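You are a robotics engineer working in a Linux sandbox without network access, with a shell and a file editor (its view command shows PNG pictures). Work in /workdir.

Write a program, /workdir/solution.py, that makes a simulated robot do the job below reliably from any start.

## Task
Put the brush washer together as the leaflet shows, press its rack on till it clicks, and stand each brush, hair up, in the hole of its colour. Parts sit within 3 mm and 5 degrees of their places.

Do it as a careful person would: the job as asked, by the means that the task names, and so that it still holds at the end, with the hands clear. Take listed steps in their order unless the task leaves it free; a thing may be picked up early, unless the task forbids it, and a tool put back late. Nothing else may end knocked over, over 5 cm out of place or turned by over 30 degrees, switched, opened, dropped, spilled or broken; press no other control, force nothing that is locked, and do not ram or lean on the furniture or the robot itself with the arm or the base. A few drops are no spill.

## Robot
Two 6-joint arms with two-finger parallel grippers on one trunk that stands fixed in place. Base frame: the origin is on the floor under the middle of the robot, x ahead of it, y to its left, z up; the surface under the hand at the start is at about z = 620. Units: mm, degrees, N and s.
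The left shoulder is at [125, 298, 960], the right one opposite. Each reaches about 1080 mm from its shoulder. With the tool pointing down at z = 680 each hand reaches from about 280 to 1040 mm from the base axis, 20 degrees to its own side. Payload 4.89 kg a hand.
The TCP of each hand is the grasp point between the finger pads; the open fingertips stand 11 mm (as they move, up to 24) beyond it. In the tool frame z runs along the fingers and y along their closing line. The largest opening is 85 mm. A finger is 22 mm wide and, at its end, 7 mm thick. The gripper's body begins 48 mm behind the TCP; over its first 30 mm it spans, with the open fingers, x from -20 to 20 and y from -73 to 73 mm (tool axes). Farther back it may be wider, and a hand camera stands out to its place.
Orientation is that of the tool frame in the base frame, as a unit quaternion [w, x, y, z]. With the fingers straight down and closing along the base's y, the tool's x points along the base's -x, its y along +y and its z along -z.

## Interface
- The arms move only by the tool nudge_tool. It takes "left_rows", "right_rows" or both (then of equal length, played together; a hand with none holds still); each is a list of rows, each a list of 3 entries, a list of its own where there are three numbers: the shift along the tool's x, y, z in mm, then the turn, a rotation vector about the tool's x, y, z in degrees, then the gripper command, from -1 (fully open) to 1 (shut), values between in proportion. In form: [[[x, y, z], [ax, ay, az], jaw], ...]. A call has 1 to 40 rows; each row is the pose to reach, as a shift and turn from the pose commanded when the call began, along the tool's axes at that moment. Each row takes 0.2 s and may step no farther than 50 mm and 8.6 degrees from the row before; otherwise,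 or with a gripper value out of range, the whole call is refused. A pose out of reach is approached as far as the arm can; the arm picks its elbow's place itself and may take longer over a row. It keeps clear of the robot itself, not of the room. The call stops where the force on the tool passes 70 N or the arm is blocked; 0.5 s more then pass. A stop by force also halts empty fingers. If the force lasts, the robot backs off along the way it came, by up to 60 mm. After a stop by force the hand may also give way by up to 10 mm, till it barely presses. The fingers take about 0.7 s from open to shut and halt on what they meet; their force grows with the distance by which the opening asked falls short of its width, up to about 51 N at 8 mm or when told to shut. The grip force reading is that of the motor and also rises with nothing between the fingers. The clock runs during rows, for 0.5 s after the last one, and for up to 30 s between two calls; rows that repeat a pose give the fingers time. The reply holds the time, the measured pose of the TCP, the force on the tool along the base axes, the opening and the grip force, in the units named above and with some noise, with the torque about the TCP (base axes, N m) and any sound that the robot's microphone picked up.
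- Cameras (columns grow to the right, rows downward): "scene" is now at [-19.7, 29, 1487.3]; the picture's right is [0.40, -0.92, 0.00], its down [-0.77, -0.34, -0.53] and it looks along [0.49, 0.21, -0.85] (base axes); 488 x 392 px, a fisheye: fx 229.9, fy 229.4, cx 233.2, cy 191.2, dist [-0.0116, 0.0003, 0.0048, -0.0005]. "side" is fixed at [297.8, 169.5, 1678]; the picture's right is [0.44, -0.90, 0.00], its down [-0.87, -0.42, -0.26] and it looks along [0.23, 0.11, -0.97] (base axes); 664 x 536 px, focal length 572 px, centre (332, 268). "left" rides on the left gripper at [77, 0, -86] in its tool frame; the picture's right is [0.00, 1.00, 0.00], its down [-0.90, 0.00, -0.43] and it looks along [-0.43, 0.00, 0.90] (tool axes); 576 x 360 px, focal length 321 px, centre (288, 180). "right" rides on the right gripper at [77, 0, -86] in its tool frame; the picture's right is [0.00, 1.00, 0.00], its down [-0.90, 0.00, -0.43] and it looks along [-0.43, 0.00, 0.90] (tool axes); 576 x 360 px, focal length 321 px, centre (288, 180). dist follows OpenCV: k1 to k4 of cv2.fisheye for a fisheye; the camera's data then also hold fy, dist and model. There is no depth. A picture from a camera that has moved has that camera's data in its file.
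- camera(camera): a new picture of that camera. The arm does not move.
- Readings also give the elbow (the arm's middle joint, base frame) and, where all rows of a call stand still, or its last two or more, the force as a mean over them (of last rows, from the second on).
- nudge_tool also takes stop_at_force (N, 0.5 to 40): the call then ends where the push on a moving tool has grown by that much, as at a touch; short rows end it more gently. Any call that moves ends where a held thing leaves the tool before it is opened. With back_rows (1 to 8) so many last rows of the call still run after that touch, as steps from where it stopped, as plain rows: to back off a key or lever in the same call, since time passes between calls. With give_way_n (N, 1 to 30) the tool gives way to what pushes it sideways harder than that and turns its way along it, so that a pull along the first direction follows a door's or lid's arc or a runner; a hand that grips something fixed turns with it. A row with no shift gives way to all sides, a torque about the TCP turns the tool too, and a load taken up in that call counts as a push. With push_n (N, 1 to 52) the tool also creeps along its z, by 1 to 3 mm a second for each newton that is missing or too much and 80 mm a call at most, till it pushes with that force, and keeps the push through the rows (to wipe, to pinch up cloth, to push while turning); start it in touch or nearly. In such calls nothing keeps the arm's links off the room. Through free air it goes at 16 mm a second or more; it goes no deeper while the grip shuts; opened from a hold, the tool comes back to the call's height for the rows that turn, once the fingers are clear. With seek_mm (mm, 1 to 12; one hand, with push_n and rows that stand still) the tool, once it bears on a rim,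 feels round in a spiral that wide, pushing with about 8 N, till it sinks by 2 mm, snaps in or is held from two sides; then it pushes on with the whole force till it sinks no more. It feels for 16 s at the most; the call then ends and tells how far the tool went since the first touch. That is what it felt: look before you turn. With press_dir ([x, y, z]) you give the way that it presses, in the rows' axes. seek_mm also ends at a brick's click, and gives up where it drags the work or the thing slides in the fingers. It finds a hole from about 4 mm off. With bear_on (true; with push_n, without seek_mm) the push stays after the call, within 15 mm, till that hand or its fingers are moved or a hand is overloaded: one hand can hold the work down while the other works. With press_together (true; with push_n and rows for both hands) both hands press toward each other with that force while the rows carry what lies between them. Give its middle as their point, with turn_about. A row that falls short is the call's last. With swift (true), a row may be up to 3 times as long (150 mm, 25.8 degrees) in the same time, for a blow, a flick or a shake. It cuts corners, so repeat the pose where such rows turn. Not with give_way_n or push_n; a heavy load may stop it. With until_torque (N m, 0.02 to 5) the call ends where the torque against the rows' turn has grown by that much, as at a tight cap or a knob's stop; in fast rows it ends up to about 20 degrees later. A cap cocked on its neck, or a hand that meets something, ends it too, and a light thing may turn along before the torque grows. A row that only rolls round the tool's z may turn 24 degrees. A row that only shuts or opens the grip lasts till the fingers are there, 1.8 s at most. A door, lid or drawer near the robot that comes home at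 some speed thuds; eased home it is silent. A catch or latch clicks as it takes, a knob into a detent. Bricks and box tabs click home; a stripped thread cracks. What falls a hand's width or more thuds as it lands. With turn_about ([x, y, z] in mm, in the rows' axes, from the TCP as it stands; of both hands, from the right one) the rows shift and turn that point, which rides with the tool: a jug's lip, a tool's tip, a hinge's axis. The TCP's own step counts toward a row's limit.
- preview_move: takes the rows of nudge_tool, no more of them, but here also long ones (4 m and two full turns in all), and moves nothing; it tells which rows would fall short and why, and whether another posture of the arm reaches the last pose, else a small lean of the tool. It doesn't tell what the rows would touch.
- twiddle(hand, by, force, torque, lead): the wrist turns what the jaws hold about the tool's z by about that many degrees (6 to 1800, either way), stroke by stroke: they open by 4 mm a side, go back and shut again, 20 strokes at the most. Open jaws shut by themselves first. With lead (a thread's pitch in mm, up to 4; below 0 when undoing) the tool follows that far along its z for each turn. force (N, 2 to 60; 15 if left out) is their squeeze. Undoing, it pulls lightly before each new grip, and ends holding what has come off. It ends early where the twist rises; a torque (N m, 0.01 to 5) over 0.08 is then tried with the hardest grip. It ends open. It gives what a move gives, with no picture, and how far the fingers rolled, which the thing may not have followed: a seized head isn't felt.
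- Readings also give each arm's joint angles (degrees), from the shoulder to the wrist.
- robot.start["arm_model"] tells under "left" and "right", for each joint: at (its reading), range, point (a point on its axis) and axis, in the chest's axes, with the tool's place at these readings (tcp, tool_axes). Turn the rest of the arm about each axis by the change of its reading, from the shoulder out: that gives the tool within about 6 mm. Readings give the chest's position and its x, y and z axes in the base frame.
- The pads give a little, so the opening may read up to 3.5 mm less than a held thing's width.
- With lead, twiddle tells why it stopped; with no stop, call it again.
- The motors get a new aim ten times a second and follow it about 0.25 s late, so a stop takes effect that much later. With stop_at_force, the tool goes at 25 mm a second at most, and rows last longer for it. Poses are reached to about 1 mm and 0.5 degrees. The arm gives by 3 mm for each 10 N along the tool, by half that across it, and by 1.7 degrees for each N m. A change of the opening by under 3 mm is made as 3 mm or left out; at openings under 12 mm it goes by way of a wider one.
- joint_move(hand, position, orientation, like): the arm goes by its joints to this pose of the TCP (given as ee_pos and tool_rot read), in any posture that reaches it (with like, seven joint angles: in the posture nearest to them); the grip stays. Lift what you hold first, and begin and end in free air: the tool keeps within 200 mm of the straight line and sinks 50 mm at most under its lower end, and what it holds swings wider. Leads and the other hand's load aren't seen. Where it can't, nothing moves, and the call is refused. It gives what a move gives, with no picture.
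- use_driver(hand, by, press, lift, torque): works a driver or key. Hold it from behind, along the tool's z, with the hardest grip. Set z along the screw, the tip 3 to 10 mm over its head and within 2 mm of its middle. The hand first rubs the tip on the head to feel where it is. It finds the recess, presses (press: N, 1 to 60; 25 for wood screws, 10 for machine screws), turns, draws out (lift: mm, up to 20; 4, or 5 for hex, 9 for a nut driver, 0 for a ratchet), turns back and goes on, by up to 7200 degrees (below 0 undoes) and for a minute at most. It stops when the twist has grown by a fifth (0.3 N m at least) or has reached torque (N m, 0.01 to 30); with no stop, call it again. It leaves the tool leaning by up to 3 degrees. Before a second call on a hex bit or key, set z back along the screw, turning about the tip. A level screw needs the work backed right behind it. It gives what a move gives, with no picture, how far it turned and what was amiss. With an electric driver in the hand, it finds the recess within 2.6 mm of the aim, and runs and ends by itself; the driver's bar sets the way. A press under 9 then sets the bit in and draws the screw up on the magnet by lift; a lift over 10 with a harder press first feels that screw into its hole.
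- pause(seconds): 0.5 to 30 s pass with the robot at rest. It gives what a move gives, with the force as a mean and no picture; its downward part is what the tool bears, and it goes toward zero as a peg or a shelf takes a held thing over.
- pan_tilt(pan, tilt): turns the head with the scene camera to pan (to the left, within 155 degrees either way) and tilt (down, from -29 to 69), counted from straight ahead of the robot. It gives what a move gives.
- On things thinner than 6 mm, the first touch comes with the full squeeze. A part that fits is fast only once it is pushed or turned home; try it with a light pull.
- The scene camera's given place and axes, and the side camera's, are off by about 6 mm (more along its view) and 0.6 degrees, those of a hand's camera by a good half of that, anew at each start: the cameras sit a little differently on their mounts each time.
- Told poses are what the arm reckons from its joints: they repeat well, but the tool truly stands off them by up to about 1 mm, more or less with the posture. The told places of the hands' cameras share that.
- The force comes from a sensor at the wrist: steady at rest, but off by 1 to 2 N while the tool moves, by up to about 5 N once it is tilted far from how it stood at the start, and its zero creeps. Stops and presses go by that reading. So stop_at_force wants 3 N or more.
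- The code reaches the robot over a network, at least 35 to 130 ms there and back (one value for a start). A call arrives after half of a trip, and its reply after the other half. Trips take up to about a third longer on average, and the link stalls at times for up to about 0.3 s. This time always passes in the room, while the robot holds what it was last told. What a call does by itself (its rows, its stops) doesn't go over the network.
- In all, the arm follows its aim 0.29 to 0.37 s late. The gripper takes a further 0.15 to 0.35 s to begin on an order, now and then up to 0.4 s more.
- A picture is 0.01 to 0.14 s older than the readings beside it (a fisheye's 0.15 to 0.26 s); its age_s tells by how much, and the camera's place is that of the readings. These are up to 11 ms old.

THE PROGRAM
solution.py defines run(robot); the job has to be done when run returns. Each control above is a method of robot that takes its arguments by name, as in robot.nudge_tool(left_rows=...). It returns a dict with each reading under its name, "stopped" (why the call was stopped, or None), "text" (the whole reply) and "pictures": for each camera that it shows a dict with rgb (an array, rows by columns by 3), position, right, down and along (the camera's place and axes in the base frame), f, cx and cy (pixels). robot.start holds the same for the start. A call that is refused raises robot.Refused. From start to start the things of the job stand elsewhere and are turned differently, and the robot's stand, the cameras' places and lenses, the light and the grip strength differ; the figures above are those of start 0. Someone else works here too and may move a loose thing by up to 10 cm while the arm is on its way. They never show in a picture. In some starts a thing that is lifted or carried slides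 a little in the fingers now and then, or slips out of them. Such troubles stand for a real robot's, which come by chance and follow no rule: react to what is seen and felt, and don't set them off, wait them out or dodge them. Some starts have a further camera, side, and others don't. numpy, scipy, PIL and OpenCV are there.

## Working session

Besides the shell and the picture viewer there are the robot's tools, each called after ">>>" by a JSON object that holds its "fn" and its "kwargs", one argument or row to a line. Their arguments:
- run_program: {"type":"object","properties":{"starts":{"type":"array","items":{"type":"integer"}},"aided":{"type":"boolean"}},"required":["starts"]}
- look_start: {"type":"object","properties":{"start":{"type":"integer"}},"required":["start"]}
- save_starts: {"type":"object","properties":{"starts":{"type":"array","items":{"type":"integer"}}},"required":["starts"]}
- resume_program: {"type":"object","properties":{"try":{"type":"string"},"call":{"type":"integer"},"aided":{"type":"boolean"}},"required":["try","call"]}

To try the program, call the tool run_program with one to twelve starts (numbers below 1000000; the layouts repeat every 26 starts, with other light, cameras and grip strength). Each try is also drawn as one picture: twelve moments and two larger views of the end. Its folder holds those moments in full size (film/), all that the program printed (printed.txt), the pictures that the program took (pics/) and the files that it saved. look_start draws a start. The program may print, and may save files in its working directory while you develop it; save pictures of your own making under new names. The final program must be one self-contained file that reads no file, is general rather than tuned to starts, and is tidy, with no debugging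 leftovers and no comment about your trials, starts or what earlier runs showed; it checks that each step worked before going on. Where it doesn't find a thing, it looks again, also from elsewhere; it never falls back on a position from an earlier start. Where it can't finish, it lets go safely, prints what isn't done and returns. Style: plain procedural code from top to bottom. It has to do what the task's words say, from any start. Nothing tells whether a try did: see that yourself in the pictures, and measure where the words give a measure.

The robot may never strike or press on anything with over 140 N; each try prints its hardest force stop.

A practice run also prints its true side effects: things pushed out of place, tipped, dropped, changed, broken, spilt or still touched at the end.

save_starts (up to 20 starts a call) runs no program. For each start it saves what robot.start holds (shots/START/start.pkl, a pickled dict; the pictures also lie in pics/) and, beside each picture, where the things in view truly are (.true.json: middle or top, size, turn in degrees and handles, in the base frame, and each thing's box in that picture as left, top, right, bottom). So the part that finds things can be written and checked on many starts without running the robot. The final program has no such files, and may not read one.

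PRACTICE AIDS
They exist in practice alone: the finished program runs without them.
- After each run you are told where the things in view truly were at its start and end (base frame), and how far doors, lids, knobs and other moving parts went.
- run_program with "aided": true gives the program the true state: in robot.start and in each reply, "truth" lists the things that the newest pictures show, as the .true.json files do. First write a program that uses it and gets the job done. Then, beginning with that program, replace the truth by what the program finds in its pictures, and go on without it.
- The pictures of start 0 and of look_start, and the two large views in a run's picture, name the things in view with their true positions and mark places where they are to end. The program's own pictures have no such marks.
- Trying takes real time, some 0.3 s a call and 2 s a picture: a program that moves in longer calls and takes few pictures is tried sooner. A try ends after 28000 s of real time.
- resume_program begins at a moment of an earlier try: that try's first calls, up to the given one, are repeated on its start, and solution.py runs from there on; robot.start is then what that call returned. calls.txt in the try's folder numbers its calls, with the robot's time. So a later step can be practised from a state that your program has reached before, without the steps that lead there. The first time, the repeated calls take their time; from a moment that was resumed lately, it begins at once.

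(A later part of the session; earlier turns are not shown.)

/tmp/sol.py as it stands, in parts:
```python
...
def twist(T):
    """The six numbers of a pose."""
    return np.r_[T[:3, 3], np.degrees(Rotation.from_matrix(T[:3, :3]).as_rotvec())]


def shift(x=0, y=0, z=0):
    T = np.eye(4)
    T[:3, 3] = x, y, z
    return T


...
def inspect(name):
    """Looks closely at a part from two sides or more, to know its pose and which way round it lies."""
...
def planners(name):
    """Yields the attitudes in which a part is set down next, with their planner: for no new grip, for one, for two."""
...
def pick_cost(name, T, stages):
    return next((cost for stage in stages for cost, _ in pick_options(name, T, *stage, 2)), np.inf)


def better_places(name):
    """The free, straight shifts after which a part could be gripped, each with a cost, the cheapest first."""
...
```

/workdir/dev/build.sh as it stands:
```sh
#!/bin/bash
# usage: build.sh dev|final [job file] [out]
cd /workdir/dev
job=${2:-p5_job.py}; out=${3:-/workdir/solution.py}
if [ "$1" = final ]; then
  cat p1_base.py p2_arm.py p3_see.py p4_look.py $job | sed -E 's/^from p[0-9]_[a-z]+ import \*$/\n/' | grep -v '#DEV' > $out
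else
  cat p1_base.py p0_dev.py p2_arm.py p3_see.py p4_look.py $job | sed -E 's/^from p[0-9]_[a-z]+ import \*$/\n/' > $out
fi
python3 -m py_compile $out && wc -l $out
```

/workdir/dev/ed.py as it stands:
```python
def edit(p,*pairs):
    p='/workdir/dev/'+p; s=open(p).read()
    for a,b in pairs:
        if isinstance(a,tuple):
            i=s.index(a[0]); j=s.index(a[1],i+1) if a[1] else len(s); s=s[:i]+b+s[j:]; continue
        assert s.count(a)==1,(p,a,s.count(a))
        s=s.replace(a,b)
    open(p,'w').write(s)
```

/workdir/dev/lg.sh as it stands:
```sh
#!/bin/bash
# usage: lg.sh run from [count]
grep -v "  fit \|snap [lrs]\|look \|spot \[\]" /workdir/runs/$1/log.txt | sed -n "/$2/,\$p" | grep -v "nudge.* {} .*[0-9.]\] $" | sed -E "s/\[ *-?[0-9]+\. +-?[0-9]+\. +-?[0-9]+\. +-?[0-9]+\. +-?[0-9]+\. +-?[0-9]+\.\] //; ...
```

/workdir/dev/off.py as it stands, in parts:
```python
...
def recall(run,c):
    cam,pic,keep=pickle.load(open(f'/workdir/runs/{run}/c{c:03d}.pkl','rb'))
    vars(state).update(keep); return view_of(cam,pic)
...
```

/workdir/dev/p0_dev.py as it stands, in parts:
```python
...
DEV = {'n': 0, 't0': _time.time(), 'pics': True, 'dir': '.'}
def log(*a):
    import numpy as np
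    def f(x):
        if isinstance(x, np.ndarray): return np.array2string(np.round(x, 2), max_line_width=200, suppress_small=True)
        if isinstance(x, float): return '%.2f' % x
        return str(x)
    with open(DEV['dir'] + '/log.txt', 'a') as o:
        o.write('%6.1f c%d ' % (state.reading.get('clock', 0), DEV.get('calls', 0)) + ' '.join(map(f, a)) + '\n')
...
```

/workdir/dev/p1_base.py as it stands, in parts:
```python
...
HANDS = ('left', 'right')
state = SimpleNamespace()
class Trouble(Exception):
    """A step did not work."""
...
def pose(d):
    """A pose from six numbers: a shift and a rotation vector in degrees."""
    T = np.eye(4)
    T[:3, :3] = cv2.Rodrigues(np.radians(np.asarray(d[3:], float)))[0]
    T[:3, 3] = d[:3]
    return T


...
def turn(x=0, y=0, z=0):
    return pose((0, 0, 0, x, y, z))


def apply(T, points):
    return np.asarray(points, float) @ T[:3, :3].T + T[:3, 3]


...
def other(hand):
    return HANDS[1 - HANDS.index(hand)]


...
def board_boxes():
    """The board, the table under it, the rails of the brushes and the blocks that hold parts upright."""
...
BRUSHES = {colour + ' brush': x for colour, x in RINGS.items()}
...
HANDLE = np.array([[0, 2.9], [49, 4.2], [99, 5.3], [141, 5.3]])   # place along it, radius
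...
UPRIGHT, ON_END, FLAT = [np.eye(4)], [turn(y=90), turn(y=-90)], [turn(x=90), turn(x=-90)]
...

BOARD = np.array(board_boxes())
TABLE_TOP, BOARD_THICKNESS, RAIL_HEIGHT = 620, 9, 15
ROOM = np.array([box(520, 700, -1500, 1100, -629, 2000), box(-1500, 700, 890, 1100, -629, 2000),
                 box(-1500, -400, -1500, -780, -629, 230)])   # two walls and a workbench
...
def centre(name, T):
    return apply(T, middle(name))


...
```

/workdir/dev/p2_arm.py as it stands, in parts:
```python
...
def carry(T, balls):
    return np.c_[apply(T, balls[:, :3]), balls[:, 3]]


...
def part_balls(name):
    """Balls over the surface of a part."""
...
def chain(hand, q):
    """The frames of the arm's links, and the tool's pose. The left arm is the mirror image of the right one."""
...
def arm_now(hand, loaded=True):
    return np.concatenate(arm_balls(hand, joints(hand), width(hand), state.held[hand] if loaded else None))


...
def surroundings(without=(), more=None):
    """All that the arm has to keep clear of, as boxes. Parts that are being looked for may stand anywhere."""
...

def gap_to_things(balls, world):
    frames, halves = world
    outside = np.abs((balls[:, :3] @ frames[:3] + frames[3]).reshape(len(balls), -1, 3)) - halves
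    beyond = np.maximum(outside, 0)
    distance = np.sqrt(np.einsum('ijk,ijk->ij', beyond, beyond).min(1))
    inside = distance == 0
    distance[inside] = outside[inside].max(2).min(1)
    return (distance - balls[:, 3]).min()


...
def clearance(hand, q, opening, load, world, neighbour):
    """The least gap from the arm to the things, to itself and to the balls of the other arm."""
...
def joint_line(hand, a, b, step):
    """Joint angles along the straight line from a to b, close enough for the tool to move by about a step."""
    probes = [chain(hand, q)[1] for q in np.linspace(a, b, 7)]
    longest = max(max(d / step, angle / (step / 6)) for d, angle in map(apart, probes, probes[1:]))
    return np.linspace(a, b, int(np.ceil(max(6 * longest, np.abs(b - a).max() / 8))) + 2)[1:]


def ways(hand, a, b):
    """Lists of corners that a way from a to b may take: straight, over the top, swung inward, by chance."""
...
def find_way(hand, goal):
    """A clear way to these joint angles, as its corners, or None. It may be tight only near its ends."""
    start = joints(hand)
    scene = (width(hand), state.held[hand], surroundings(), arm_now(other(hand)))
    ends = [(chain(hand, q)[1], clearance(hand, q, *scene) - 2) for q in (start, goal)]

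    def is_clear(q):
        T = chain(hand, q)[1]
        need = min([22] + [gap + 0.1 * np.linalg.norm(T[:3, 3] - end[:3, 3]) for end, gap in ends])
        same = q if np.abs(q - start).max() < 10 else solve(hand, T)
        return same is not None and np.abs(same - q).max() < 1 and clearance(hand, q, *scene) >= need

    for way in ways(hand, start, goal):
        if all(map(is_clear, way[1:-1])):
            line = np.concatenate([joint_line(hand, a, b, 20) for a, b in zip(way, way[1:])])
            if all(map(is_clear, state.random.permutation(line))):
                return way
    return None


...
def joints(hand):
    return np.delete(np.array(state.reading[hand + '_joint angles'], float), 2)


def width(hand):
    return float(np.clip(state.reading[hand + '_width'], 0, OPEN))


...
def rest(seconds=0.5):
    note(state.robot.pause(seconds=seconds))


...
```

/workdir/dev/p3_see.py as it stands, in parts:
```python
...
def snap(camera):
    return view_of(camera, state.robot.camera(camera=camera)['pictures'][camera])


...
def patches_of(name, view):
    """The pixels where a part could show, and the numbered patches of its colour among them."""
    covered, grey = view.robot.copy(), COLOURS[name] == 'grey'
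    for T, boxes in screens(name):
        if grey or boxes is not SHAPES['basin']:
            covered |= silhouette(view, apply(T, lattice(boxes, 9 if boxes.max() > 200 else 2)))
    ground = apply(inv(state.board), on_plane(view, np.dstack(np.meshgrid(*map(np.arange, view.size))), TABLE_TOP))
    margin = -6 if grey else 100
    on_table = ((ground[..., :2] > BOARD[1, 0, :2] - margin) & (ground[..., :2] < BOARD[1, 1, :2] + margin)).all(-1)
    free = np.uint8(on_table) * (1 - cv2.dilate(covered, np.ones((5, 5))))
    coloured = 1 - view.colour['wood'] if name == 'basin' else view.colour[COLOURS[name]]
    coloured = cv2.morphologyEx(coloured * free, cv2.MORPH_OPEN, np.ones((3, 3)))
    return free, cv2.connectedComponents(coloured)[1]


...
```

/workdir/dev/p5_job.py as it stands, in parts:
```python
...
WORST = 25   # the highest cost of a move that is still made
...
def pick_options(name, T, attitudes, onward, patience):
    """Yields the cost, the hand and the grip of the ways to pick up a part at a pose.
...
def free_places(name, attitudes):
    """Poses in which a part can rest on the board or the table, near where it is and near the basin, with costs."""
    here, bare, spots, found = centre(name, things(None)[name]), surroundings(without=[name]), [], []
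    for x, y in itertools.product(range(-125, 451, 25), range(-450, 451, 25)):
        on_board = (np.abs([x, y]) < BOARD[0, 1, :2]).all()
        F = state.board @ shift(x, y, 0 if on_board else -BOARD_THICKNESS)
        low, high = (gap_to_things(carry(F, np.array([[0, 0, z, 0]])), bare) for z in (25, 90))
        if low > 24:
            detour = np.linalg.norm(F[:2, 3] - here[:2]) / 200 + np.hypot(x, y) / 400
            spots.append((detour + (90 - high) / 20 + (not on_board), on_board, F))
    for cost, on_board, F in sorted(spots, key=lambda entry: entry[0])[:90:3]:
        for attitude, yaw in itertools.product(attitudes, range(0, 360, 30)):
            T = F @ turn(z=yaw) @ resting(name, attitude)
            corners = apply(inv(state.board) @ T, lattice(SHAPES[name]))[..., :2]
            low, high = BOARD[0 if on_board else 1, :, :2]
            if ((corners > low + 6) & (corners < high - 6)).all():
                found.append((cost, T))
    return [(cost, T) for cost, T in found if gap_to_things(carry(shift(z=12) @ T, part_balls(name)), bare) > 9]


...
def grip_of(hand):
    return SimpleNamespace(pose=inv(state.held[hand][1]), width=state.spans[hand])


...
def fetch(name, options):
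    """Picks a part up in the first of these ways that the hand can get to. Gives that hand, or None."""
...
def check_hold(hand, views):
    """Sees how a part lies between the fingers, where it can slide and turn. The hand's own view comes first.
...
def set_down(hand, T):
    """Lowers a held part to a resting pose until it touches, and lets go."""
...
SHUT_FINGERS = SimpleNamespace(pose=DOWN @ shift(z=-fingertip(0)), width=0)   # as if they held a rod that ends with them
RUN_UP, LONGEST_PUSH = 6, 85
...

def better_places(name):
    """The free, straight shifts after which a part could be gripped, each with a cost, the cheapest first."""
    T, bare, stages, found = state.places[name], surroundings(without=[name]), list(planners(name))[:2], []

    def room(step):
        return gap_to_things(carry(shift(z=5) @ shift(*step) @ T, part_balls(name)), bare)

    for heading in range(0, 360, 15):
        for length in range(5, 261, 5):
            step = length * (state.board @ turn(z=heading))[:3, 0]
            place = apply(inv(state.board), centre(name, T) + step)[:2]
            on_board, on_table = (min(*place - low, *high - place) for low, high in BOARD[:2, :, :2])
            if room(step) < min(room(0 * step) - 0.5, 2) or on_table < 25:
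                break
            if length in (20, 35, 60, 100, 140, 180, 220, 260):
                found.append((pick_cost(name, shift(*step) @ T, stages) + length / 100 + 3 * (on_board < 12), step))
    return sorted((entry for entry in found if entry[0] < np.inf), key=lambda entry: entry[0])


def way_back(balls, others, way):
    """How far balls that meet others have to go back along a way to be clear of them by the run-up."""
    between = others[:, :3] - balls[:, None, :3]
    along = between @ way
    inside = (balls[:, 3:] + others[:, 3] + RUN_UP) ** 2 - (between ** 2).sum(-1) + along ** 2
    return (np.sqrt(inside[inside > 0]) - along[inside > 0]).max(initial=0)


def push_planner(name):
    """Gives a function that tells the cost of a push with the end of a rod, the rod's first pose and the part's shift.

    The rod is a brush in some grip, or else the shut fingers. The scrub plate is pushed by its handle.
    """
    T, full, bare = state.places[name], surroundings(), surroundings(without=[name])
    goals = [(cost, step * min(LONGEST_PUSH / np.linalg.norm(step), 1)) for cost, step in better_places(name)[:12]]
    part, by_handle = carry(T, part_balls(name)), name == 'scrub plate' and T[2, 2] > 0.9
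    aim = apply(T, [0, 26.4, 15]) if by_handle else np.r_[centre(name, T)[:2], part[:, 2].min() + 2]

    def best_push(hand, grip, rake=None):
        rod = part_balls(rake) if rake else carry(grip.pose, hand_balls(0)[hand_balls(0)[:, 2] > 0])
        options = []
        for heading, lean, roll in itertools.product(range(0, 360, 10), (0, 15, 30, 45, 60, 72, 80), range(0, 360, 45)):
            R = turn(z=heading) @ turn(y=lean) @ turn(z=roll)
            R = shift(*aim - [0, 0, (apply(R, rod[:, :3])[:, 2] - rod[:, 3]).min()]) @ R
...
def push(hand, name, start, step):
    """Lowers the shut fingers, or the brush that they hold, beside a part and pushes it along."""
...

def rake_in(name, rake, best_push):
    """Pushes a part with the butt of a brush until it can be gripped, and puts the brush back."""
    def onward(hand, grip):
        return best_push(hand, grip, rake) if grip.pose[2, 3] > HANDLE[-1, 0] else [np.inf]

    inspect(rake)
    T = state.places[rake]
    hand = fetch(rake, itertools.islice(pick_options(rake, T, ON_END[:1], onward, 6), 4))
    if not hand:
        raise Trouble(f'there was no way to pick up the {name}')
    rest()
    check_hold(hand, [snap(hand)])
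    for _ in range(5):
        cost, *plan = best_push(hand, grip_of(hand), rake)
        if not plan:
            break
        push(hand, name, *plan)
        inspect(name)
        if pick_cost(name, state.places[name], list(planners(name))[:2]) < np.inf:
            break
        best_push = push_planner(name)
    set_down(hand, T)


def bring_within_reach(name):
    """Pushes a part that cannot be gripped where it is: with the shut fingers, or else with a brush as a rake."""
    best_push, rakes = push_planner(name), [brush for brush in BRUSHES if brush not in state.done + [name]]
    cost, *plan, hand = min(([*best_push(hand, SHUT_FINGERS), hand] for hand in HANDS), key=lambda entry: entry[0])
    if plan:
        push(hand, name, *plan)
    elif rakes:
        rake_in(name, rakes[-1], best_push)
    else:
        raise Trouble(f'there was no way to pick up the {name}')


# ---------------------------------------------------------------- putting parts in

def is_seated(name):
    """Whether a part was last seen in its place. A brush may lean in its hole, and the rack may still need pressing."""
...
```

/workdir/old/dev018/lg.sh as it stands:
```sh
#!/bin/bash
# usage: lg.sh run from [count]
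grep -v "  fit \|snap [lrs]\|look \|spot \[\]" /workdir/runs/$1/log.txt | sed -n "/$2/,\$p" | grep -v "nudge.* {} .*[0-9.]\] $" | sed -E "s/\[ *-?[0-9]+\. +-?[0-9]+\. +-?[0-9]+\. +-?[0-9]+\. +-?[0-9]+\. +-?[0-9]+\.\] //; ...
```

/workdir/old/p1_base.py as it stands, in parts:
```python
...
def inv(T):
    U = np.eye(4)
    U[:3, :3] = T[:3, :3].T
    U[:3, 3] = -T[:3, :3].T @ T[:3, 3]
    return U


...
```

```bash
cd /workdir/dev; cat > x1.py <<'EOF'
from why import *
run,c,name=sys.argv[1],int(sys.argv[2]),sys.argv[3]
recall(run,c); B=inv(state.board); print(twist(B@state.places[name]),twist(state.board))
g=better_places(name); print([(round(float(c),1),*(B[:3,:3]@st)[:2].round().tolist()) for c,st in g[:14]],len(g))
T=state.places[name]; st=list(planners(name))[:2]
if name=='scrub plate':
  for L in (180,200,220,230,240): print(L,pick_cost(name,state.board@shift(-L)@B@T,st))
pickle.dump(g,open('/tmp/g%d.pkl'%c,'wb'))
EOF
(timeout 500 python3 x1.py 023_start149 183 comb > /tmp/a.txt 2>&1 &); sleep 3; timeout 500 python3 x1.py 023_start138 145 "scrub plate"; sleep 45; cat /tmp/a.txt
```

```text
[  71.39  423.25   -0.48   -0.2    -0.53 -147.6 ] [687.76  49.45 628.01   0.     0.     0.08]
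[] 0
180 inf
200 inf
220 inf
230 6.6486198666023935
240 6.4774875096083395
```

```bash
sleep 30; cat /tmp/a.txt
```

```text
[-137.95  127.99   -0.36    0.31   -0.67   91.03] [414.05 487.71 628.12   0.     0.    45.19]
[(8.1, -0.0, -220.0), (8.4, -47.0, -174.0), (9.4, -36.0, -135.0), (9.6, -0.0, -180.0), (10.9, 0.0, 140.0), (11.0, -30.0, -52.0), (11.0, -26.0, -97.0), (11.1, -42.0, -42.0), (11.6, 0.0, 220.0), (12.9, -30.0, -18.0), (13.1, -42.0, 42.0), (13.4, -34.0, -9.0), (13.6, 0.0, 260.0), (13.6, -47.0, 174.0)] 20
```

```bash
cd /workdir/dev; cat > e1.py <<'EOF'
from ed import edit
s=open('p5_job.py').read()
a=s.index("def better_places"); b=s.index("def way_back")
s=s[:a]+'''def better_places(name):
    """Free, straight shifts that let a part be gripped, or else bring a far one nearer. The cheapest come first."""
    T, bare, stages, found = state.places[name], surroundings(without=[name]), list(planners(name))[:2], []
    here = centre(name, T)

    def room(step):
        return gap_to_things(carry(shift(z=5) @ shift(*step) @ T, part_balls(name)), bare)

    least = min(room([0]) - 0.5, 2)
    for heading in range(0, 360, 15):
        steps = np.outer(range(5, 261, 5), (state.board @ turn(z=heading))[:3, 0])
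        steps = list(itertools.takewhile(lambda step: room(step) > least and inset(here + step, TABLE) > 40, steps))
        for step in [steps[k] for k in {3, 6, 11, 19, 27, 35, 43, len(steps) - 1} if 2 < k < len(steps)]:
            cost, gain = pick_cost(name, shift(*step) @ T, stages), np.hypot(*here[:2]) - np.hypot(*(here + step)[:2])
            if cost == np.inf and gain > 50 and np.hypot(*here[:2]) > 750:
                cost = 2 * WORST - gain / 20
            over_edge = inset(here, BOARD[0]) > 0 and inset(here + step, BOARD[0]) < 12
            found.append((cost + np.linalg.norm(step) / 100 + 8 * over_edge, step))
    return sorted((entry for entry in found if entry[0] < np.inf), key=lambda entry: entry[0])


'''+s[b:]
a=s.index("def push_planner"); b=s.index("    part, by_handle =")
s=s[:a]+'''def push_planner(name, goals):
    """Gives a function that tells the cost of a push with the end of a rod, the rod's first pose and the part's shift.

    The rod is a brush in some grip, or else the shut fingers. The scrub plate is pushed by its handle.
    """
    T, full, bare = state.places[name], surroundings(), surroundings(without=[name])
    goals = [(cost, step * min(LONGEST_PUSH / np.linalg.norm(step), 1)) for cost, step in goals[:12]]
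'''+s[b:]
a=s.index("def rake_in"); b=s.index("# ---------------------------------------------------------------- putting parts in")
s=s[:a]+'''def rake_in(name, rake, best_push):
    """Pushes a part with the butt of a brush until it can be gripped, and puts the brush back. False if it cannot."""
    def onward(hand, grip):
        return best_push(hand, grip, rake) if grip.pose[2, 3] > HANDLE[-1, 0] else [np.inf]

    inspect(rake)
    T = state.places[rake]
    hand = fetch(rake, itertools.islice(pick_options(rake, T, ON_END[:1], onward, 6), 4))
    if not hand:
        return False
    rest()
    check_hold(hand, [snap(hand)])
    for _ in range(5):
        _, *plan = best_push(hand, grip_of(hand), rake)
        if not plan:
            break
        push(hand, name, *plan)
        inspect(name)
        if pick_cost(name, state.places[name], list(planners(name))[:2]) < np.inf:
            break
        best_push = push_planner(name, better_places(name))
    set_down(hand, T)
    return True


def bring_within_reach(name):
    """Pushes a part that cannot be gripped where it is: with the shut fingers, or, if they do badly, with a brush."""
    goals, rakes = better_places(name), [brush for brush in BRUSHES if brush not in state.done + [name]]
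    best_push = push_planner(name, goals)
    cost, *plan, hand = min(([*best_push(hand, SHUT_FINGERS), hand] for hand in HANDS), key=lambda entry: entry[0])
    log('bare push', hand, float(cost), [round(float(goal[0]), 1) for goal in goals[:12]]) #DEV
    if goals and rakes and cost > goals[0][0] + 8 and rake_in(name, rakes[-1], best_push):
        return
    if not plan:
        raise Trouble(f'there was no way to pick up the {name}')
    push(hand, name, *plan)


'''+s[b:]
open('p5_job.py','w').write(s)
edit('p1_base.py',("""BOARD = np.array(board_boxes())
""","""BOARD = np.array(board_boxes())
TABLE = BOARD[1]
"""))
edit('p2_arm.py',
("""def gap_to_things(balls, world):""", '''def inset(point, top):
    """How far a point lies inside the edges of the board or of the table, seen from above."""
    place = apply(inv(state.board), point)[:2]
    return min(*place - top[0, :2], *top[1, :2] - place)


def gap_to_things(balls, world):'''),
("""    \"\"\"A clear way to these joint angles, as its corners, or None. It may be tight only near its ends.\"\"\"
    start = joints(hand)
    scene = (width(hand), state.held[hand], surroundings(), arm_now(other(hand)))
    ends = [(chain(hand, q)[1], clearance(hand, q, *scene) - 2) for q in (start, goal)]

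    def is_clear(q):
        T = chain(hand, q)[1]
""", """    \"\"\"A clear way to these joint angles, as its corners, or None. It may be tight only near its ends.

    If it can, it keeps a load low and well over the table.
    \"\"\"
    start, load = joints(hand), state.held[hand]
    scene = (width(hand), load, surroundings(), arm_now(other(hand)))
    ends = [(chain(hand, q)[1], clearance(hand, q, *scene) - 2) for q in (start, goal)]

    def risk(T):
        place = centre(load[0], T @ load[1])
        return np.array([max(-inset(place, TABLE), -150), max(place[2] - TABLE_TOP, 150) / 3])

    def is_clear(q):
        T = chain(hand, q)[1]
        if load and (risk(T) > np.maximum(*(risk(end) for end, _ in ends)) + leeway).any():
            return False
"""),
("""    for way in ways(hand, start, goal):
        if all(map(is_clear, way[1:-1])):
            line = np.concatenate([joint_line(hand, a, b, 20) for a, b in zip(way, way[1:])])
            if all(map(is_clear, state.random.permutation(line))):
                return way
    return None
""", """    for leeway in (25, 70, np.inf) if load else [np.inf]:
        for way in ways(hand, start, goal):
            if all(map(is_clear, way[1:-1])):
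                line = np.concatenate([joint_line(hand, a, b, 20) for a, b in zip(way, way[1:])])
                if all(map(is_clear, state.random.permutation(line))):
                    log('way', hand, len(way), leeway) if load else None #DEV
                    return way
    return None
"""))
edit('p3_see.py',("((ground[..., :2] > BOARD[1, 0, :2] - margin) & (ground[..., :2] < BOARD[1, 1, :2] + margin))","((ground[..., :2] > TABLE[0, :2] - margin) & (ground[..., :2] < TABLE[1, :2] + margin))"))
edit('p5_job.py',
("""        on_board = (np.abs([x, y]) < BOARD[0, 1, :2]).all()
        F = state.board @ shift(x, y, 0 if on_board else -BOARD_THICKNESS)
""","""        on_board = inset(apply(state.board, [x, y, 0]), BOARD[0]) > 0
        F = state.board @ shift(x, y, 0 if on_board else -BOARD_THICKNESS)
"""),
("""            detour = np.linalg.norm(F[:2, 3] - here[:2]) / 200 + np.hypot(x, y) / 400
""","""            detour = np.linalg.norm(F[:2, 3] - here[:2]) / 200 + max(200 - inset(F[:3, 3], TABLE), 0) / 80
"""))
EOF
python3 e1.py; ./build.sh dev
```

```text
1937 /workdir/solution.py
```

>>> {"fn": "run_program", "kwargs": {
  "starts": [164,175,133,148]
}}

```text
start 164: the program ran to its end; ended at 1782 s after 582 calls; force stops 0; side effects: none; picture: runs/025_start164/film.png
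truly, at the start (base frame, mm): long divider middle [768.0, 290.0, 672.0], turned 180.0 degrees; short divider middle [683.0, 290.0, 672.0], turned -90.0 degrees; scrub plate middle [758.0, 473.0, 670.0], turned 122.0 degrees; wiper comb middle [501.0, 170.0, 635.0], turned -3.0 degrees; flat wash brush middle [655.0, -221.0, 649.0], turned -90.0 degrees; stippling brush middle [655.0, -159.0, 649.0], turned -90.0 degrees; pointed brush middle [655.0, -281.0, 649.0], turned -90.0 degrees; brush rack middle [787.0, -356.0, 646.0], turned -150.0 degrees; brush basin middle [688.0, 50.0, 664.0], turned -90.0 degrees; washer parts board middle [688.0, 50.0, 635.0], turned -90.0 degrees; brush washer leaflet middle [1013.0, 4.0, 753.0], turned -89.0 degrees; top plan chest drawer middle [769.0, 50.0, 532.0], slid to 0.0 (shut 0.0, open 613.0)
truly, at the end (base frame, mm): long divider middle [659.0, 48.0, 674.0], turned -90.0 degrees; short divider middle [659.0, -1.0, 674.0], turned -90.0 degrees; scrub plate middle [658.0, 105.0, 675.0], turned -90.0 degrees; wiper comb middle [659.0, 95.0, 702.0], turned 90.0 degrees; flat wash brush middle [770.0, 101.0, 740.0], turned -79.0 degrees; stippling brush middle [771.0, 50.0, 740.0], turned -102.0 degrees; pointed brush middle [770.0, -5.0, 740.0], turned -79.0 degrees; brush rack middle [771.0, 50.0, 667.0], turned -90.0 degrees
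truly, parts that move: top plan chest drawer slides from 0 (shut) to 613 (open) mm: 0 at the start, 0 to 0 on the way, 0 at the end; second plan chest drawer slides from 0 (shut) to 613 (open) mm: 0 at the start, 0 to 0 on the way, 0 at the end; third plan chest drawer slides from 0 (shut) to 613 (open) mm: 0 at the start, 0 to 0 on the way, 0 at the end
Trying again, since the comb slipped out of the fingers.
The washer is assembled and the brushes stand in it.

start 175: the program ran to its end; ended at 1458 s after 528 calls; force stops 0; side effects: washer round brush is still touched; picture: runs/025_start175/film.png
truly, at the start (base frame, mm): long divider middle [301.0, 714.0, 672.0], turned -135.0 degrees; short divider middle [241.0, 653.0, 672.0], turned -45.0 degrees; scrub plate middle [68.0, 710.0, 670.0], turned -53.0 degrees; wiper comb middle [228.0, 479.0, 644.0], turned 46.0 degrees; flat wash brush middle [583.0, 273.0, 649.0], turned -45.0 degrees; stippling brush middle [540.0, 317.0, 649.0], turned -45.0 degrees; pointed brush middle [626.0, 231.0, 649.0], turned -45.0 degrees; brush rack middle [785.0, 381.0, 643.0], turned -27.0 degrees
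truly, at the end (base frame, mm): long divider middle [395.0, 464.0, 674.0], turned -45.0 degrees; short divider middle [429.0, 429.0, 674.0], turned 135.0 degrees; scrub plate middle [355.0, 504.0, 675.0], turned -45.0 degrees; wiper comb middle [362.0, 498.0, 702.0], turned -45.0 degrees; flat wash brush middle [436.0, 581.0, 740.0], turned 146.0 degrees; stippling brush middle [473.0, 551.0, 739.0], turned 122.0 degrees; pointed brush middle [511.0, 503.0, 826.0], turned 152.0 degrees; brush rack middle [473.0, 546.0, 667.0], turned -45.0 degrees; brush basin middle [415.0, 487.0, 664.0], turned -45.0 degrees; washer parts board middle [415.0, 488.0, 635.0], turned -45.0 degrees; brush washer leaflet middle [641.0, 725.0, 753.0], turned -40.0 degrees; top plan chest drawer middle [472.0, 545.0, 532.0], slid to 0.0 (shut 0.0, open 613.0); dryer switch middle [565.0, -733.0, 798.0], slid to 0.0 (shut 0.0, open 12.0); second plan chest drawer middle [472.0, 545.0, 431.0], slid to 0.0 (shut 0.0, open 613.0); hair dryer middle [548.0, -773.0, 778.0], turned -135.0 degrees
truly, parts that move: top plan chest drawer slides from 0 (shut) to 613 (open) mm: 0 at the start, 0 to 0 on the way, 0 at the end; second plan chest drawer slides from 0 (shut) to 613 (open) mm: 0 at the start, 0 to 0 on the way, 0 at the end; third plan chest drawer slides from 0 (shut) to 613 (open) mm: 0 at the start, 0 to 0 on the way, 0 at the end; dryer switch slides from 0 (shut) to 12 (open) mm: 0 at the start, 0 to 0 on the way, 0 at the end
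Trying again, since the rack slipped out of the fingers.
Trying again, since the green brush did not go in.
Trying again, since the green brush did not go in.
Trying again, since there was no free place for the green brush.
Trying again, since there was no free place for the green brush.
Trying again, since there was no free place for the green brush.
Trying again, since there was no free place for the green brush.
Trying again, since there was no free place for the green brush.
Trying again, since there was no free place for the green brush.
Trying again, since there was no free place for the green brush.
Trying again, since there was no free place for the green brush.
Stopping, since the green brush could not be put in its place.
While clearing the hands, there was no free place for the green brush.
While clearing the hands, there was no free place for the green brush.
Not in place: green brush.

start 133: the program ran to its end; ended at 1031 s after 456 calls; force stops 0; side effects: none; picture: runs/025_start133/film.png
truly, at the start (base frame, mm): long divider middle [668.0, 140.0, 672.0], turned -180.0 degrees; short divider middle [583.0, 140.0, 672.0], turned -90.0 degrees; scrub plate middle [655.0, 305.0, 670.0], turned 125.0 degrees; wiper comb middle [424.0, 101.0, 644.0], turned -9.0 degrees; flat wash brush middle [556.0, -371.0, 649.0], turned -90.0 degrees; stippling brush middle [555.0, -309.0, 649.0], turned -90.0 degrees; pointed brush middle [556.0, -431.0, 649.0], turned -90.0 degrees; brush rack middle [502.0, -491.0, 646.0], turned 172.0 degrees; brush basin middle [588.0, -100.0, 664.0], turned -90.0 degrees; washer parts board middle [588.0, -100.0, 635.0], turned -90.0 degrees; top plan chest drawer middle [669.0, -100.0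, 532.0], slid to 0.0 (shut 0.0, open 613.0)
truly, at the end (base frame, mm): long divider middle [558.0, -101.0, 674.0], turned -90.0 degrees; short divider middle [558.0, -151.0, 674.0], turned 90.0 degrees; scrub plate middle [557.0, -45.0, 675.0], turned -90.0 degrees; wiper comb middle [558.0, -54.0, 702.0], turned -90.0 degrees; flat wash brush middle [671.0, -47.0, 740.0], turned -79.0 degrees; stippling brush middle [670.0, -99.0, 740.0], turned -101.0 degrees; pointed brush middle [668.0, -148.0, 740.0], turned -79.0 degrees; brush rack middle [671.0, -99.0, 667.0], turned -90.0 degrees
truly, parts that move: top plan chest drawer slides from 0 (shut) to 613 (open) mm: 0 at the start, 0 to 0 on the way, 0 at the end; second plan chest drawer slides from 0 (shut) to 613 (open) mm: 0 at the start, 0 to 0 on the way, 0 at the end; third plan chest drawer slides from 0 (shut) to 613 (open) mm: 0 at the start, 0 to 0 on the way, 0 at the end
Trying again, since the long divider found no way in.
The washer is assembled and the brushes stand in it.

start 148: the program ran to its end; ended at 1422 s after 499 calls; force stops 0; side effects: none; picture: runs/025_start148/film.png
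truly, at the start (base frame, mm): long divider middle [718.0, 440.0, 672.0], turned 180.0 degrees; short divider middle [633.0, 440.0, 672.0], turned -90.0 degrees; scrub plate middle [591.0, 621.0, 670.0], turned 103.0 degrees; wiper comb middle [482.0, 323.0, 644.0], turned -8.0 degrees; flat wash brush middle [605.0, -71.0, 649.0], turned -90.0 degrees; stippling brush middle [605.0, -9.0, 649.0], turned -90.0 degrees; pointed brush middle [605.0, -131.0, 649.0], turned -90.0 degrees; brush rack middle [794.0, -130.0, 646.0], turned 9.0 degrees; brush basin middle [638.0, 200.0, 664.0], turned -90.0 degrees; washer parts board middle [638.0, 200.0, 635.0], turned -90.0 degrees
truly, at the end (base frame, mm): long divider middle [608.0, 197.0, 674.0], turned -90.0 degrees; short divider middle [608.0, 148.0, 674.0], turned 90.0 degrees; scrub plate middle [608.0, 254.0, 675.0], turned -90.0 degrees; wiper comb middle [608.0, 245.0, 702.0], turned 90.0 degrees; flat wash brush middle [720.0, 253.0, 740.0], turned -78.0 degrees; stippling brush middle [724.0, 199.0, 740.0], turned -101.0 degrees; pointed brush middle [724.0, 150.0, 740.0], turned -78.0 degrees; brush rack middle [721.0, 200.0, 667.0], turned -90.0 degrees
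truly, parts that move: top plan chest drawer slides from 0 (shut) to 613 (open) mm: 0 at the start, 0 to 0 on the way, 0 at the end; second plan chest drawer slides from 0 (shut) to 613 (open) mm: 0 at the start, 0 to 0 on the way, 0 at the end; third plan chest drawer slides from 0 (shut) to 613 (open) mm: 0 at the start, 0 to 0 on the way, 0 at the end
Trying again, since the left hand could not get down beside the scrub plate.
Trying again, since the scrub plate could not be brought over its place.
Trying again, since the scrub plate slipped out of the fingers.
Trying again, since the rack could not be brought to a free place.
The washer is assembled and the brushes stand in it.
```

```bash
cd /workdir; dev/lg.sh 025_start175 "===== green" 75 200; echo; dev/lg.sh 025_start175 "===== comb" 200 200 | grep -E "push|inspect|pick|goal|=====|way |TROU" | head -24
```

```text
1272.3 c439 ===== green brush
1272.3 c439 seated? green brush [-213.24 -279.69 -2.52 0.2 90.4 -0.03]
1282.0 c443 inspect green brush 1 1.00 [-130.42 -329.21 19.89 -0.63 91.23 0.65]
1298.1 c447 inspect green brush 2 1.00 [-130.58 -329.66 20.13 -0.01 89.92 0.01]
1298.1 c447 seated? green brush [-210.39 -277.47 3.41 -0.12 90.13 0.29]
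1298.1 c447 pick green brush left 6.22 [ -9.55 0. 119.55 166.3 0. 68.88] 28.50
1328.2 c455 nudge left 10 F6 off 0.90 0.20 [ 2.5 -0.2 1.3] 28.40 
1330.2 c456 nudge left 6 F4 off 0.70 0.20 [1.9 0.5 1.4] 28.40 
1330.2 c456 arrived [-0.65 -0.01 0.38 0.12 -0.07 0.05]
1334.9 c458 nudge left 10 F30 off 0.40 0.10 [1.1 0.4 1.4] 10.80 
1334.9 c458 goal green brush 0 0.70 6
1334.9 c458 way left 4 25
1358.4 c466 washer rack 0.99 49.00
1358.4 c466 hold? green brush 0.83 21.05
1358.4 c466 hold green brush [-0.89 0.25 1.23 0.01 -0.37 0.03]
1358.4 c466 offset [-0.06 -0.74 91.4 -0.03 0.27 -0.16]
1362.6 c468 nudge left 7 F6 off 0.50 0.20 [1.7 0.1 2.4] 10.80 
1363.7 c471 washer rack 0.99 49.25
1363.7 c471 hold? green brush 0.88 17.44
1363.7 c471 hold green brush [-3.56 0.72 -1.06 -0.3 0.3 -0.19]
1363.7 c471 offset [-3.01 -1.63 57.62 -0.41 -0.02 -0.26]
1366.7 c473 nudge left 1 F6 off 0.70 0.20 [1.6 0.4 1.5] 10.80 
1367.8 c476 washer rack 0.98 48.89
1367.8 c476 hold? green brush 0.95 12.36
1367.8 c476 hold green brush [-9.41 0.29 11.67 -0.15 -0.63 -0.14]
1367.8 c476 offset [ 0.44 -0.85 45.35 -0.13 0.62 -0.21]
1370.9 c478 nudge left 1 F6 off 0.70 0.30 [1.7 0.2 1.1] 10.80 
1372.0 c481 washer rack 0.99 47.89
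1372.0 c481 hold? green brush 0.88 16.72
1372.0 c481 hold green brush [-2.36 0.66 1.27 -0.32 -0.83 -0.29]
1372.0 c481 offset [-3.25 -1.69 57.81 -0.62 0.87 0.26]
1375.9 c483 nudge left 1 F6 off 0.70 0.30 [ 2. -0.1 1. ] 10.80 
1377.0 c486 washer rack 0.99 48.17
1377.0 c486 hold? green brush 0.84 18.51
1377.0 c486 hold green brush [ 0.93 0.46 -0.92 -0.29 -0.09 -0.26]
1377.0 c486 offset [ 0.48 -0.47 61.5 -0.26 0.07 -0.26]
1379.9 c487 nudge left 5 F4 off 0.90 0.30 [1.5 0.1 1.7] 10.80 
1379.9 c487 offset [ 1.04 0.7 57.2 0.15 -0.09 0.24]
1383.8 c488 nudge left 16 F4 off 0.60 0.30 [1.6 0.1 1.1] 10.80 
1385.6 c489 nudge left 9 F10 off 22.00 0.20 [1.1 0. 2.7] 10.80 stopped in row 6
1385.6 c489 down [ 0.36 0.66 33.1 0.15 -0.09 0.24]
1387.1 c490 nudge left 40 F6 off 27.80 0.00 [1.8 0.3 2.1] 10.80 stopped in row 5
1387.1 c490 seated [ 0.15 0.31 33.1 0.15 -0.09 0.24]
1388.2 c493 washer rack 0.99 53.36
1388.2 c493 hold? green brush 0.85 12.69
1388.2 c493 hold green brush [-0.04 0.09 0.1 -0.05 -0.33 -0.04]
1388.2 c493 offset [-0.68 0.21 33.09 0.06 0.24 0.28]
1388.2 c493 TROUBLE the green brush did not go in
1391.8 c494 nudge left 9 F25 off 0.80 0.00 [1.9 0.9 0.5] 10.80 
1391.8 c494 goal green brush 0 1.84 6
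1400.4 c495 way left 2 25
1412.9 c502 washer rack 0.98 46.94
1412.9 c502 hold? green brush 0.83 18.63
1412.9 c502 hold green brush [1.93 0.1 0.14 0.04 1.18 0.05]
1412.9 c502 offset [ 3.48 0.33 94.83 0.19 -0.97 -0.26]
1417.1 c504 nudge left 7 F6 off 0.50 0.40 [ 2. -0.1 1.5] 10.80 
1418.2 c507 washer rack 1.00 50.83
1418.2 c507 hold? green brush 0.82 18.57
1418.2 c507 hold green brush [ 3.4 0.13 -3.43 0.05 0.14 0.08]
1418.2 c507 offset [ 0.57 -0.39 65.18 -0.16 0.04 -0.33]
1421.4 c509 nudge left 2 F6 off 0.50 0.40 [1. 0.1 1.3] 10.80 
1422.5 c512 washer rack 1.00 52.39
1422.5 c512 hold? green brush 0.86 17.33
1422.5 c512 hold green brush [-1.03 0.43 -0.46 -0.46 -0.84 -0.58]
1422.5 c512 offset [-3.42 -2.45 59.88 -0.87 0.9 0.29]
1425.4 c514 nudge left 1 F6 off 0.50 0.40 [2.3 0.3 1.6] 10.80 
1426.5 c517 washer rack 0.99 54.09
1426.5 c517 hold? green brush 0.90 15.46
1426.5 c517 hold green brush [ 0.76 0.6 -1.8 -0.43 -0.15 -0.33]
1426.5 c517 offset [-1.29 -1.54 61.63 -0.38 0.13 0.04]
1429.7 c518 nudge left 6 F4 off 0.60 0.10 [ 1.5 -0.5 1.6] 10.80 
1429.7 c518 offset [-0.3 -0.19 57.51 0.03 0.08 -0.01]
1433.6 c519 nudge left 16 F4 off 0.30 0.10 [1.6 0.4 0.9] 10.80 
1435.0 c520 nudge left 9 F10 off 29.60 0.10 [1.4 0.6 2.1] 10.80 stopped in row 4
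1435.0 c520 down [ 0.66 -0.2 40.61 0.03 0.08 -0.01]

 498.4 c185 ===== comb
 507.2 c189 inspect comb 1 0.93 [-138.13 126.87 -0.31 0.62 0.13 -89.1 ]
 522.9 c194 inspect comb 2 0.92 [-137.64 126.37 0.5 0.6 -0.44 -88.86]
 522.9 c194 bare push right 14.40 [6.8, 8.9, 10.7, 12.3, 12.4, 12.8, 13.7, 13.9, 14.1, 15.8, 16.2, 16.7]
 522.9 c194 push right comb [-137.81 30.32 8.17 24.68 -17.32 19.41] [-60.25 59.96 0. ]
 581.9 c204 inspect comb 1 0.90 [-139.86 215.41 0.13 0.39 0.48 -88.77]
 585.0 c207 inspect comb 2 0.93 [-140.22 216.03 -0.46 0.24 0.75 -88.76]
 585.0 c207 pick comb left 10.57 [-51.97 0. 25.33 160.38 0. 81.72] 26
 623.6 c220 goal comb 0 1.20 1
 623.6 c220 way left 3 25
 669.0 c245 ===== rack
 692.1 c252 inspect rack 1 0.99 [ 215.88 -328.97 11.65 72.62 -50.79 -60.21]
 708.3 c255 inspect rack 2 0.99 [ 215.6 -328.86 11.78 72.53 -50.76 -60.24]
 708.3 c255 pick rack left 17.88 [ -4.43 6.1 31. -34.65 106.65 -106.65] 80
 760.2 c266 goal rack 1 12.86 [ 156. -275. 75. -127.28 0. 127.28]
 760.2 c266 way left 4 70
 781.1 c267 TROUBLE the rack slipped out of the fingers
 795.0 c274 inspect rack 1 1.00 [ 21.58 -359.51 62.55 179.13 16.65 0.08]
 810.6 c278 inspect rack 2 1.00 [ 21.47 -359.52 62.59 -16.7 179.17 0.26]
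 832.7 c283 inspect rack 3 1.00 [ 21.46 -359.54 62.68 -179.08 -16.7 -0.11]
 832.7 c283 pick rack left 19.99 [-53.72 0. 26.28 68.88 0. 166.3 ] 43
 886.9 c294 goal rack 1 11.25 [ 156. -300. 75. -127.28 0. 127.28]
 886.9 c294 way left 4 70
 924.8 c308 inspect rack 1 0.98 [ 157.07 -300.13 75.72 127.32 0.12 -127.17]
```

```bash
cd /workdir; dev/lg.sh 025_start133 "===== long" 70 170 | grep -v "F4 off"; echo;  dev/lg.sh 025_start148 "===== scrub" 400 200 | grep -E "push|inspect|pick|goal|=====|way |TROU|stopped|short by" | head -50
```

```text
 116.0 c50 ===== long divider
 116.0 c50 seated? long divider [116.33 239.54 -4.03 2.9 -2.83 -90.01]
 121.0 c53 inspect long divider 1 0.93 [ 86.64 240.52 3.47 2.73 -2.65 -89.93]
 131.2 c56 inspect long divider 2 0.93 [ 85.99 240.06 3.8 2.52 -2.63 -90.03]
 131.2 c56 seated? long divider [115.6 240.06 -1.54 2.41 -2.59 -90.03]
 131.2 c56 pick long divider right 1.24 [-35. 0. 53.39 0. 180. 0. ] 22
 161.2 c64 nudge right 10 F6 off 0.70 0.30 [-0.1 0.5 0.4] 22.30 
 163.0 c65 arrived [ 0.05 -0.13 -0.35 -0.17 0.16 -0.17]
 167.6 c67 nudge right 11 F30 off 0.40 0.40 [-0.6 0.2 -0.6] 4.00 
 167.6 c67 goal long divider 0 0.79 0
 167.6 c67 way right 4 25
 183.3 c74 washer basin 0.96 244.57
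 183.3 c74 hold? long divider 0.95 48.45
 183.3 c74 hold long divider [-0.33 0.21 -0.08 0.03 0.27 0.06]
 183.3 c74 offset [ -0.44 -0.38 105.59 0.09 0.52 -0.3 ]
 186.8 c76 nudge right 7 F6 off 0.30 0.20 [-0.3 0.1 -0.3] 4.00 
 187.8 c79 washer basin 0.96 234.73
 187.8 c79 hold? long divider 0.94 48.37
 187.8 c79 hold long divider [ 0.81 0.05 -0.77 0.11 -0.27 -0.12]
 187.8 c79 offset [-0.64 -0.14 72.08 -0.02 -0.25 0.34]
 189.8 c80 offset [ 0.56 -0.31 68.68 -0.02 -0.25 -0.12]
 191.7 c81 peck [ 0.36 -0.3 64.38 -0.02 -0.25 -0.12]
 193.8 c83 offset [-1.86 0.09 68.81 0.1 0.21 -0.11]
 196.3 c84 peck [-1.07 0.6 64.44 0.1 0.33 -0.11]
 198.8 c86 offset [ 0.85 0.24 67.61 -0.02 -0.13 0.46]
 200.5 c87 peck [ 0.85 0.24 65.41 -0.02 -0.13 0.46]
 202.7 c89 offset [ 0.66 -1.21 68.11 -0.02 -0.13 -0.12]
 205.1 c90 peck [ 0.36 -1.03 64.68 0.1 -0.25 -0. ]
 207.6 c92 offset [-0.86 0.63 67.81 -0.36 0.21 -0.35]
 210.2 c93 peck [-0.57 1.07 63.44 0.1 0.33 -0.34]
 212.8 c95 offset [-2.45 -0.18 68.01 -0.02 -0.13 0.11]
 215.0 c96 peck [-2.25 0.03 65.21 -0.02 -0.13 0.11]
 218.1 c98 offset [ 2.35 -0.47 68.01 -0.02 -0.13 0.11]
 220.1 c99 peck [ 3.07 0.01 66.42 0.1 -0.48 0.23]
 220.9 c100 TROUBLE the long divider found no way in
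 222.6 c101 nudge right 5 F25 off 0.40 0.10 [-0.7 0.6 -0.9] 4.00 
 222.6 c101 goal long divider 0 0.85 0
 228.8 c102 way right 2 25
 238.9 c109 washer basin 0.96 245.20
 238.9 c109 hold? long divider 0.93 47.44
 238.9 c109 hold long divider [-0.64 -0.01 0.64 -0.01 0.25 0.06]
 238.9 c109 offset [ 2.24 -0.05 104.18 0.28 0.33 0.43]
 242.3 c111 nudge right 7 F6 off 0.50 0.20 [-0.7 0.3 -0.1] 4.00 
 243.3 c114 washer basin 0.95 238.01
 243.3 c114 hold? long divider 0.93 57.11
 243.3 c114 hold long divider [-0.16 -0.15 0.5 0.1 0.3 0.31]
 243.3 c114 offset [ 0.04 -0.16 70.23 0.14 0.22 -0.4 ]
 245.1 c115 offset [-0.47 -0.08 68.06 0.14 0.33 0.06]
 252.0 c117 nudge right 12 F10 off 0.20 0.30 [-0.3 0.2 -0.1] 4.00 
 252.0 c117 down [-0.1 0.15 10.86 0.14 0.33 0.06]
 256.6 c118 nudge right 33 F6 off 12.80 0.20 [-0.5 0. 1.2] 4.00 stopped in row 20
 256.6 c118 seated [ 0.21 -0.03 1.07 0.03 -0.01 0.06]
 262.1 c124 washer basin 0.97 247.13

 369.8 c140 ===== scrub plate
 386.7 c145 inspect scrub plate 1 0.97 [ -43.82 421.42 -0.44 0.58 -0.08 -166.74]
 400.1 c149 inspect scrub plate 2 0.97 [ -43.94 421.24 -0.34 0.5 -0.16 -166.57]
 400.1 c149 pick scrub plate left 1.63 [ -0. 26.4 52.87 -127.28 -127.28 -0. ] 46
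 403.7 c150 no way left [-31.87 35.05 113.64 148.95 89.76 71.83]
 403.7 c150 pick scrub plate left 1.78 [ -0. 26.4 52.87 -127.28 127.28 0. ] 46
 403.7 c150 no way left [ -31.87 35.05 113.64 148.95 89.76 -108.17]
 403.7 c150 pick scrub plate left 2.30 [ -0. 25.17 52.77 -122.59 -122.59 -9.65] 46
 403.7 c150 no way left [-36.44 35.21 112.64 144.59 81.44 66.99]
 403.7 c150 pick scrub plate left 2.43 [ -0. 26.4 52.87 -127.28 -127.28 -0. ] 37
 408.4 c151 no way left [-31.87 35.05 113.64 148.95 89.76 71.83]
 408.4 c151 pick scrub plate left 3.98 [ -0. 26.4 53.45 180. 0. 0. ] 24
 413.1 c152 no way left [-31.87 34.98 113.64 148.88 89.76 -18.17]
 413.1 c152 pick scrub plate left 4.00 [ -1.32 26.4 53.34 179.45 0. 14.12] 24
 413.1 c152 no way left [-30.45 37.58 105.07 134.3 92.35 -16.59]
 413.1 c152 pick scrub plate left 4.22 [ -0. 26.4 53.45 0. 180. 0. ] 24
 413.1 c152 no way left [-31.87 34.98 113.64 148.88 89.76 161.83]
 413.1 c152 pick scrub plate left 4.29 [ -0. 26.4 52.87 -127.28 -127.28 -0. ] 46
 417.9 c153 no way left [-31.87 35.05 113.64 148.95 89.76 71.83]
 417.9 c153 pick scrub plate left 6.34 [ -0. 26.4 53.45 180. 0. 0. ] 24
 422.2 c154 no way left [-31.87 34.98 113.64 148.88 89.76 -18.17]
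 422.2 c154 pick scrub plate left 6.36 [ -1.32 26.4 53.34 179.45 0. 14.12] 24
 422.2 c154 no way left [-30.45 37.58 105.07 134.3 92.35 -16.59]
 422.2 c154 pick scrub plate left 6.56 [ -0. 26.4 53.45 0. 180. 0. ] 24
 422.2 c154 no way left [-31.87 34.98 113.64 148.88 89.76 161.83]
 422.2 c154 pick scrub plate left 6.70 [ 1.32 26.4 53.34 -0. -171. -0. ] 24
 422.2 c154 no way left [-33.54 34.13 121.44 164.3 86.71 160.42]
 422.2 c154 bare push left -0.42 [1.8, 1.8, 1.8, 1.8, 1.8, 1.8, 1.9, 2.0, 2.0, 2.0, 2.0, 2.0]
 422.2 c154 push left scrub plate [-70.93 395.58 14.73 0. 0. -5.27] [20. 0.09 0. ]
 453.5 c155 no way left [-33.62 35.94 118.71 154.64 90. -38.62]
 453.5 c155 TROUBLE the left hand could not get down beside the scrub plate
 459.7 c159 inspect scrub plate 1 0.96 [ -44.25 421.18 0.86 -0.23 -0.29 -166.45]
 473.4 c163 inspect scrub plate 2 0.96 [ -44. 421.32 0.08 0.44 -0.1 -166.53]
 473.4 c163 pick scrub plate left 1.91 [ -0. 26.4 52.87 -127.28 127.28 0. ] 46
 504.1 c173 goal scrub plate 0 0.72 0
 504.1 c173 no way left [ 0.67 27.84 112.53 140.48 90.06 90.9 ]
 504.1 c173 TROUBLE the scrub plate could not be brought over its place
 509.7 c174 goal scrub plate 0 0.72 0
 509.7 c174 way left 4 70
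 518.0 c175 nudge left 40 {} off 64.00 41.30 [ 1.4 1.3 -0.8] 0.00 stopped in row 30: the held thing left the tool; the commanded pose is now the measured one
 518.0 c175 TROUBLE the scrub plate slipped out of the fingers
 534.8 c182 inspect scrub plate 1 0.87 [ 147.69 318.28 5.31 -14.49 0.96 -149.77]
 545.1 c185 inspect scrub plate 2 0.93 [ 147.72 318.37 5.61 -14.44 0.66 -149.72]
 545.1 c185 pick scrub plate left 2.85 [ 0. 27.63 62.77 122.59 -122.59 9.65] 46
 570.7 c195 goal scrub plate 0 0.72 0
 570.7 c195 way left 4 25
 610.7 c212 nudge left 34 F6 off 12.50 0.10 [0.7 1.1 2.2] 28.00 stopped in row 20
 616.6 c218 ===== comb
 629.0 c222 inspect comb 1 0.93 [-154.63 123.79 0.43 -0.11 0.04 -97.51]
 639.2 c225 inspect comb 2 0.90 [-154.8 123.93 0.5 -0.34 0.22 -97.57]
```

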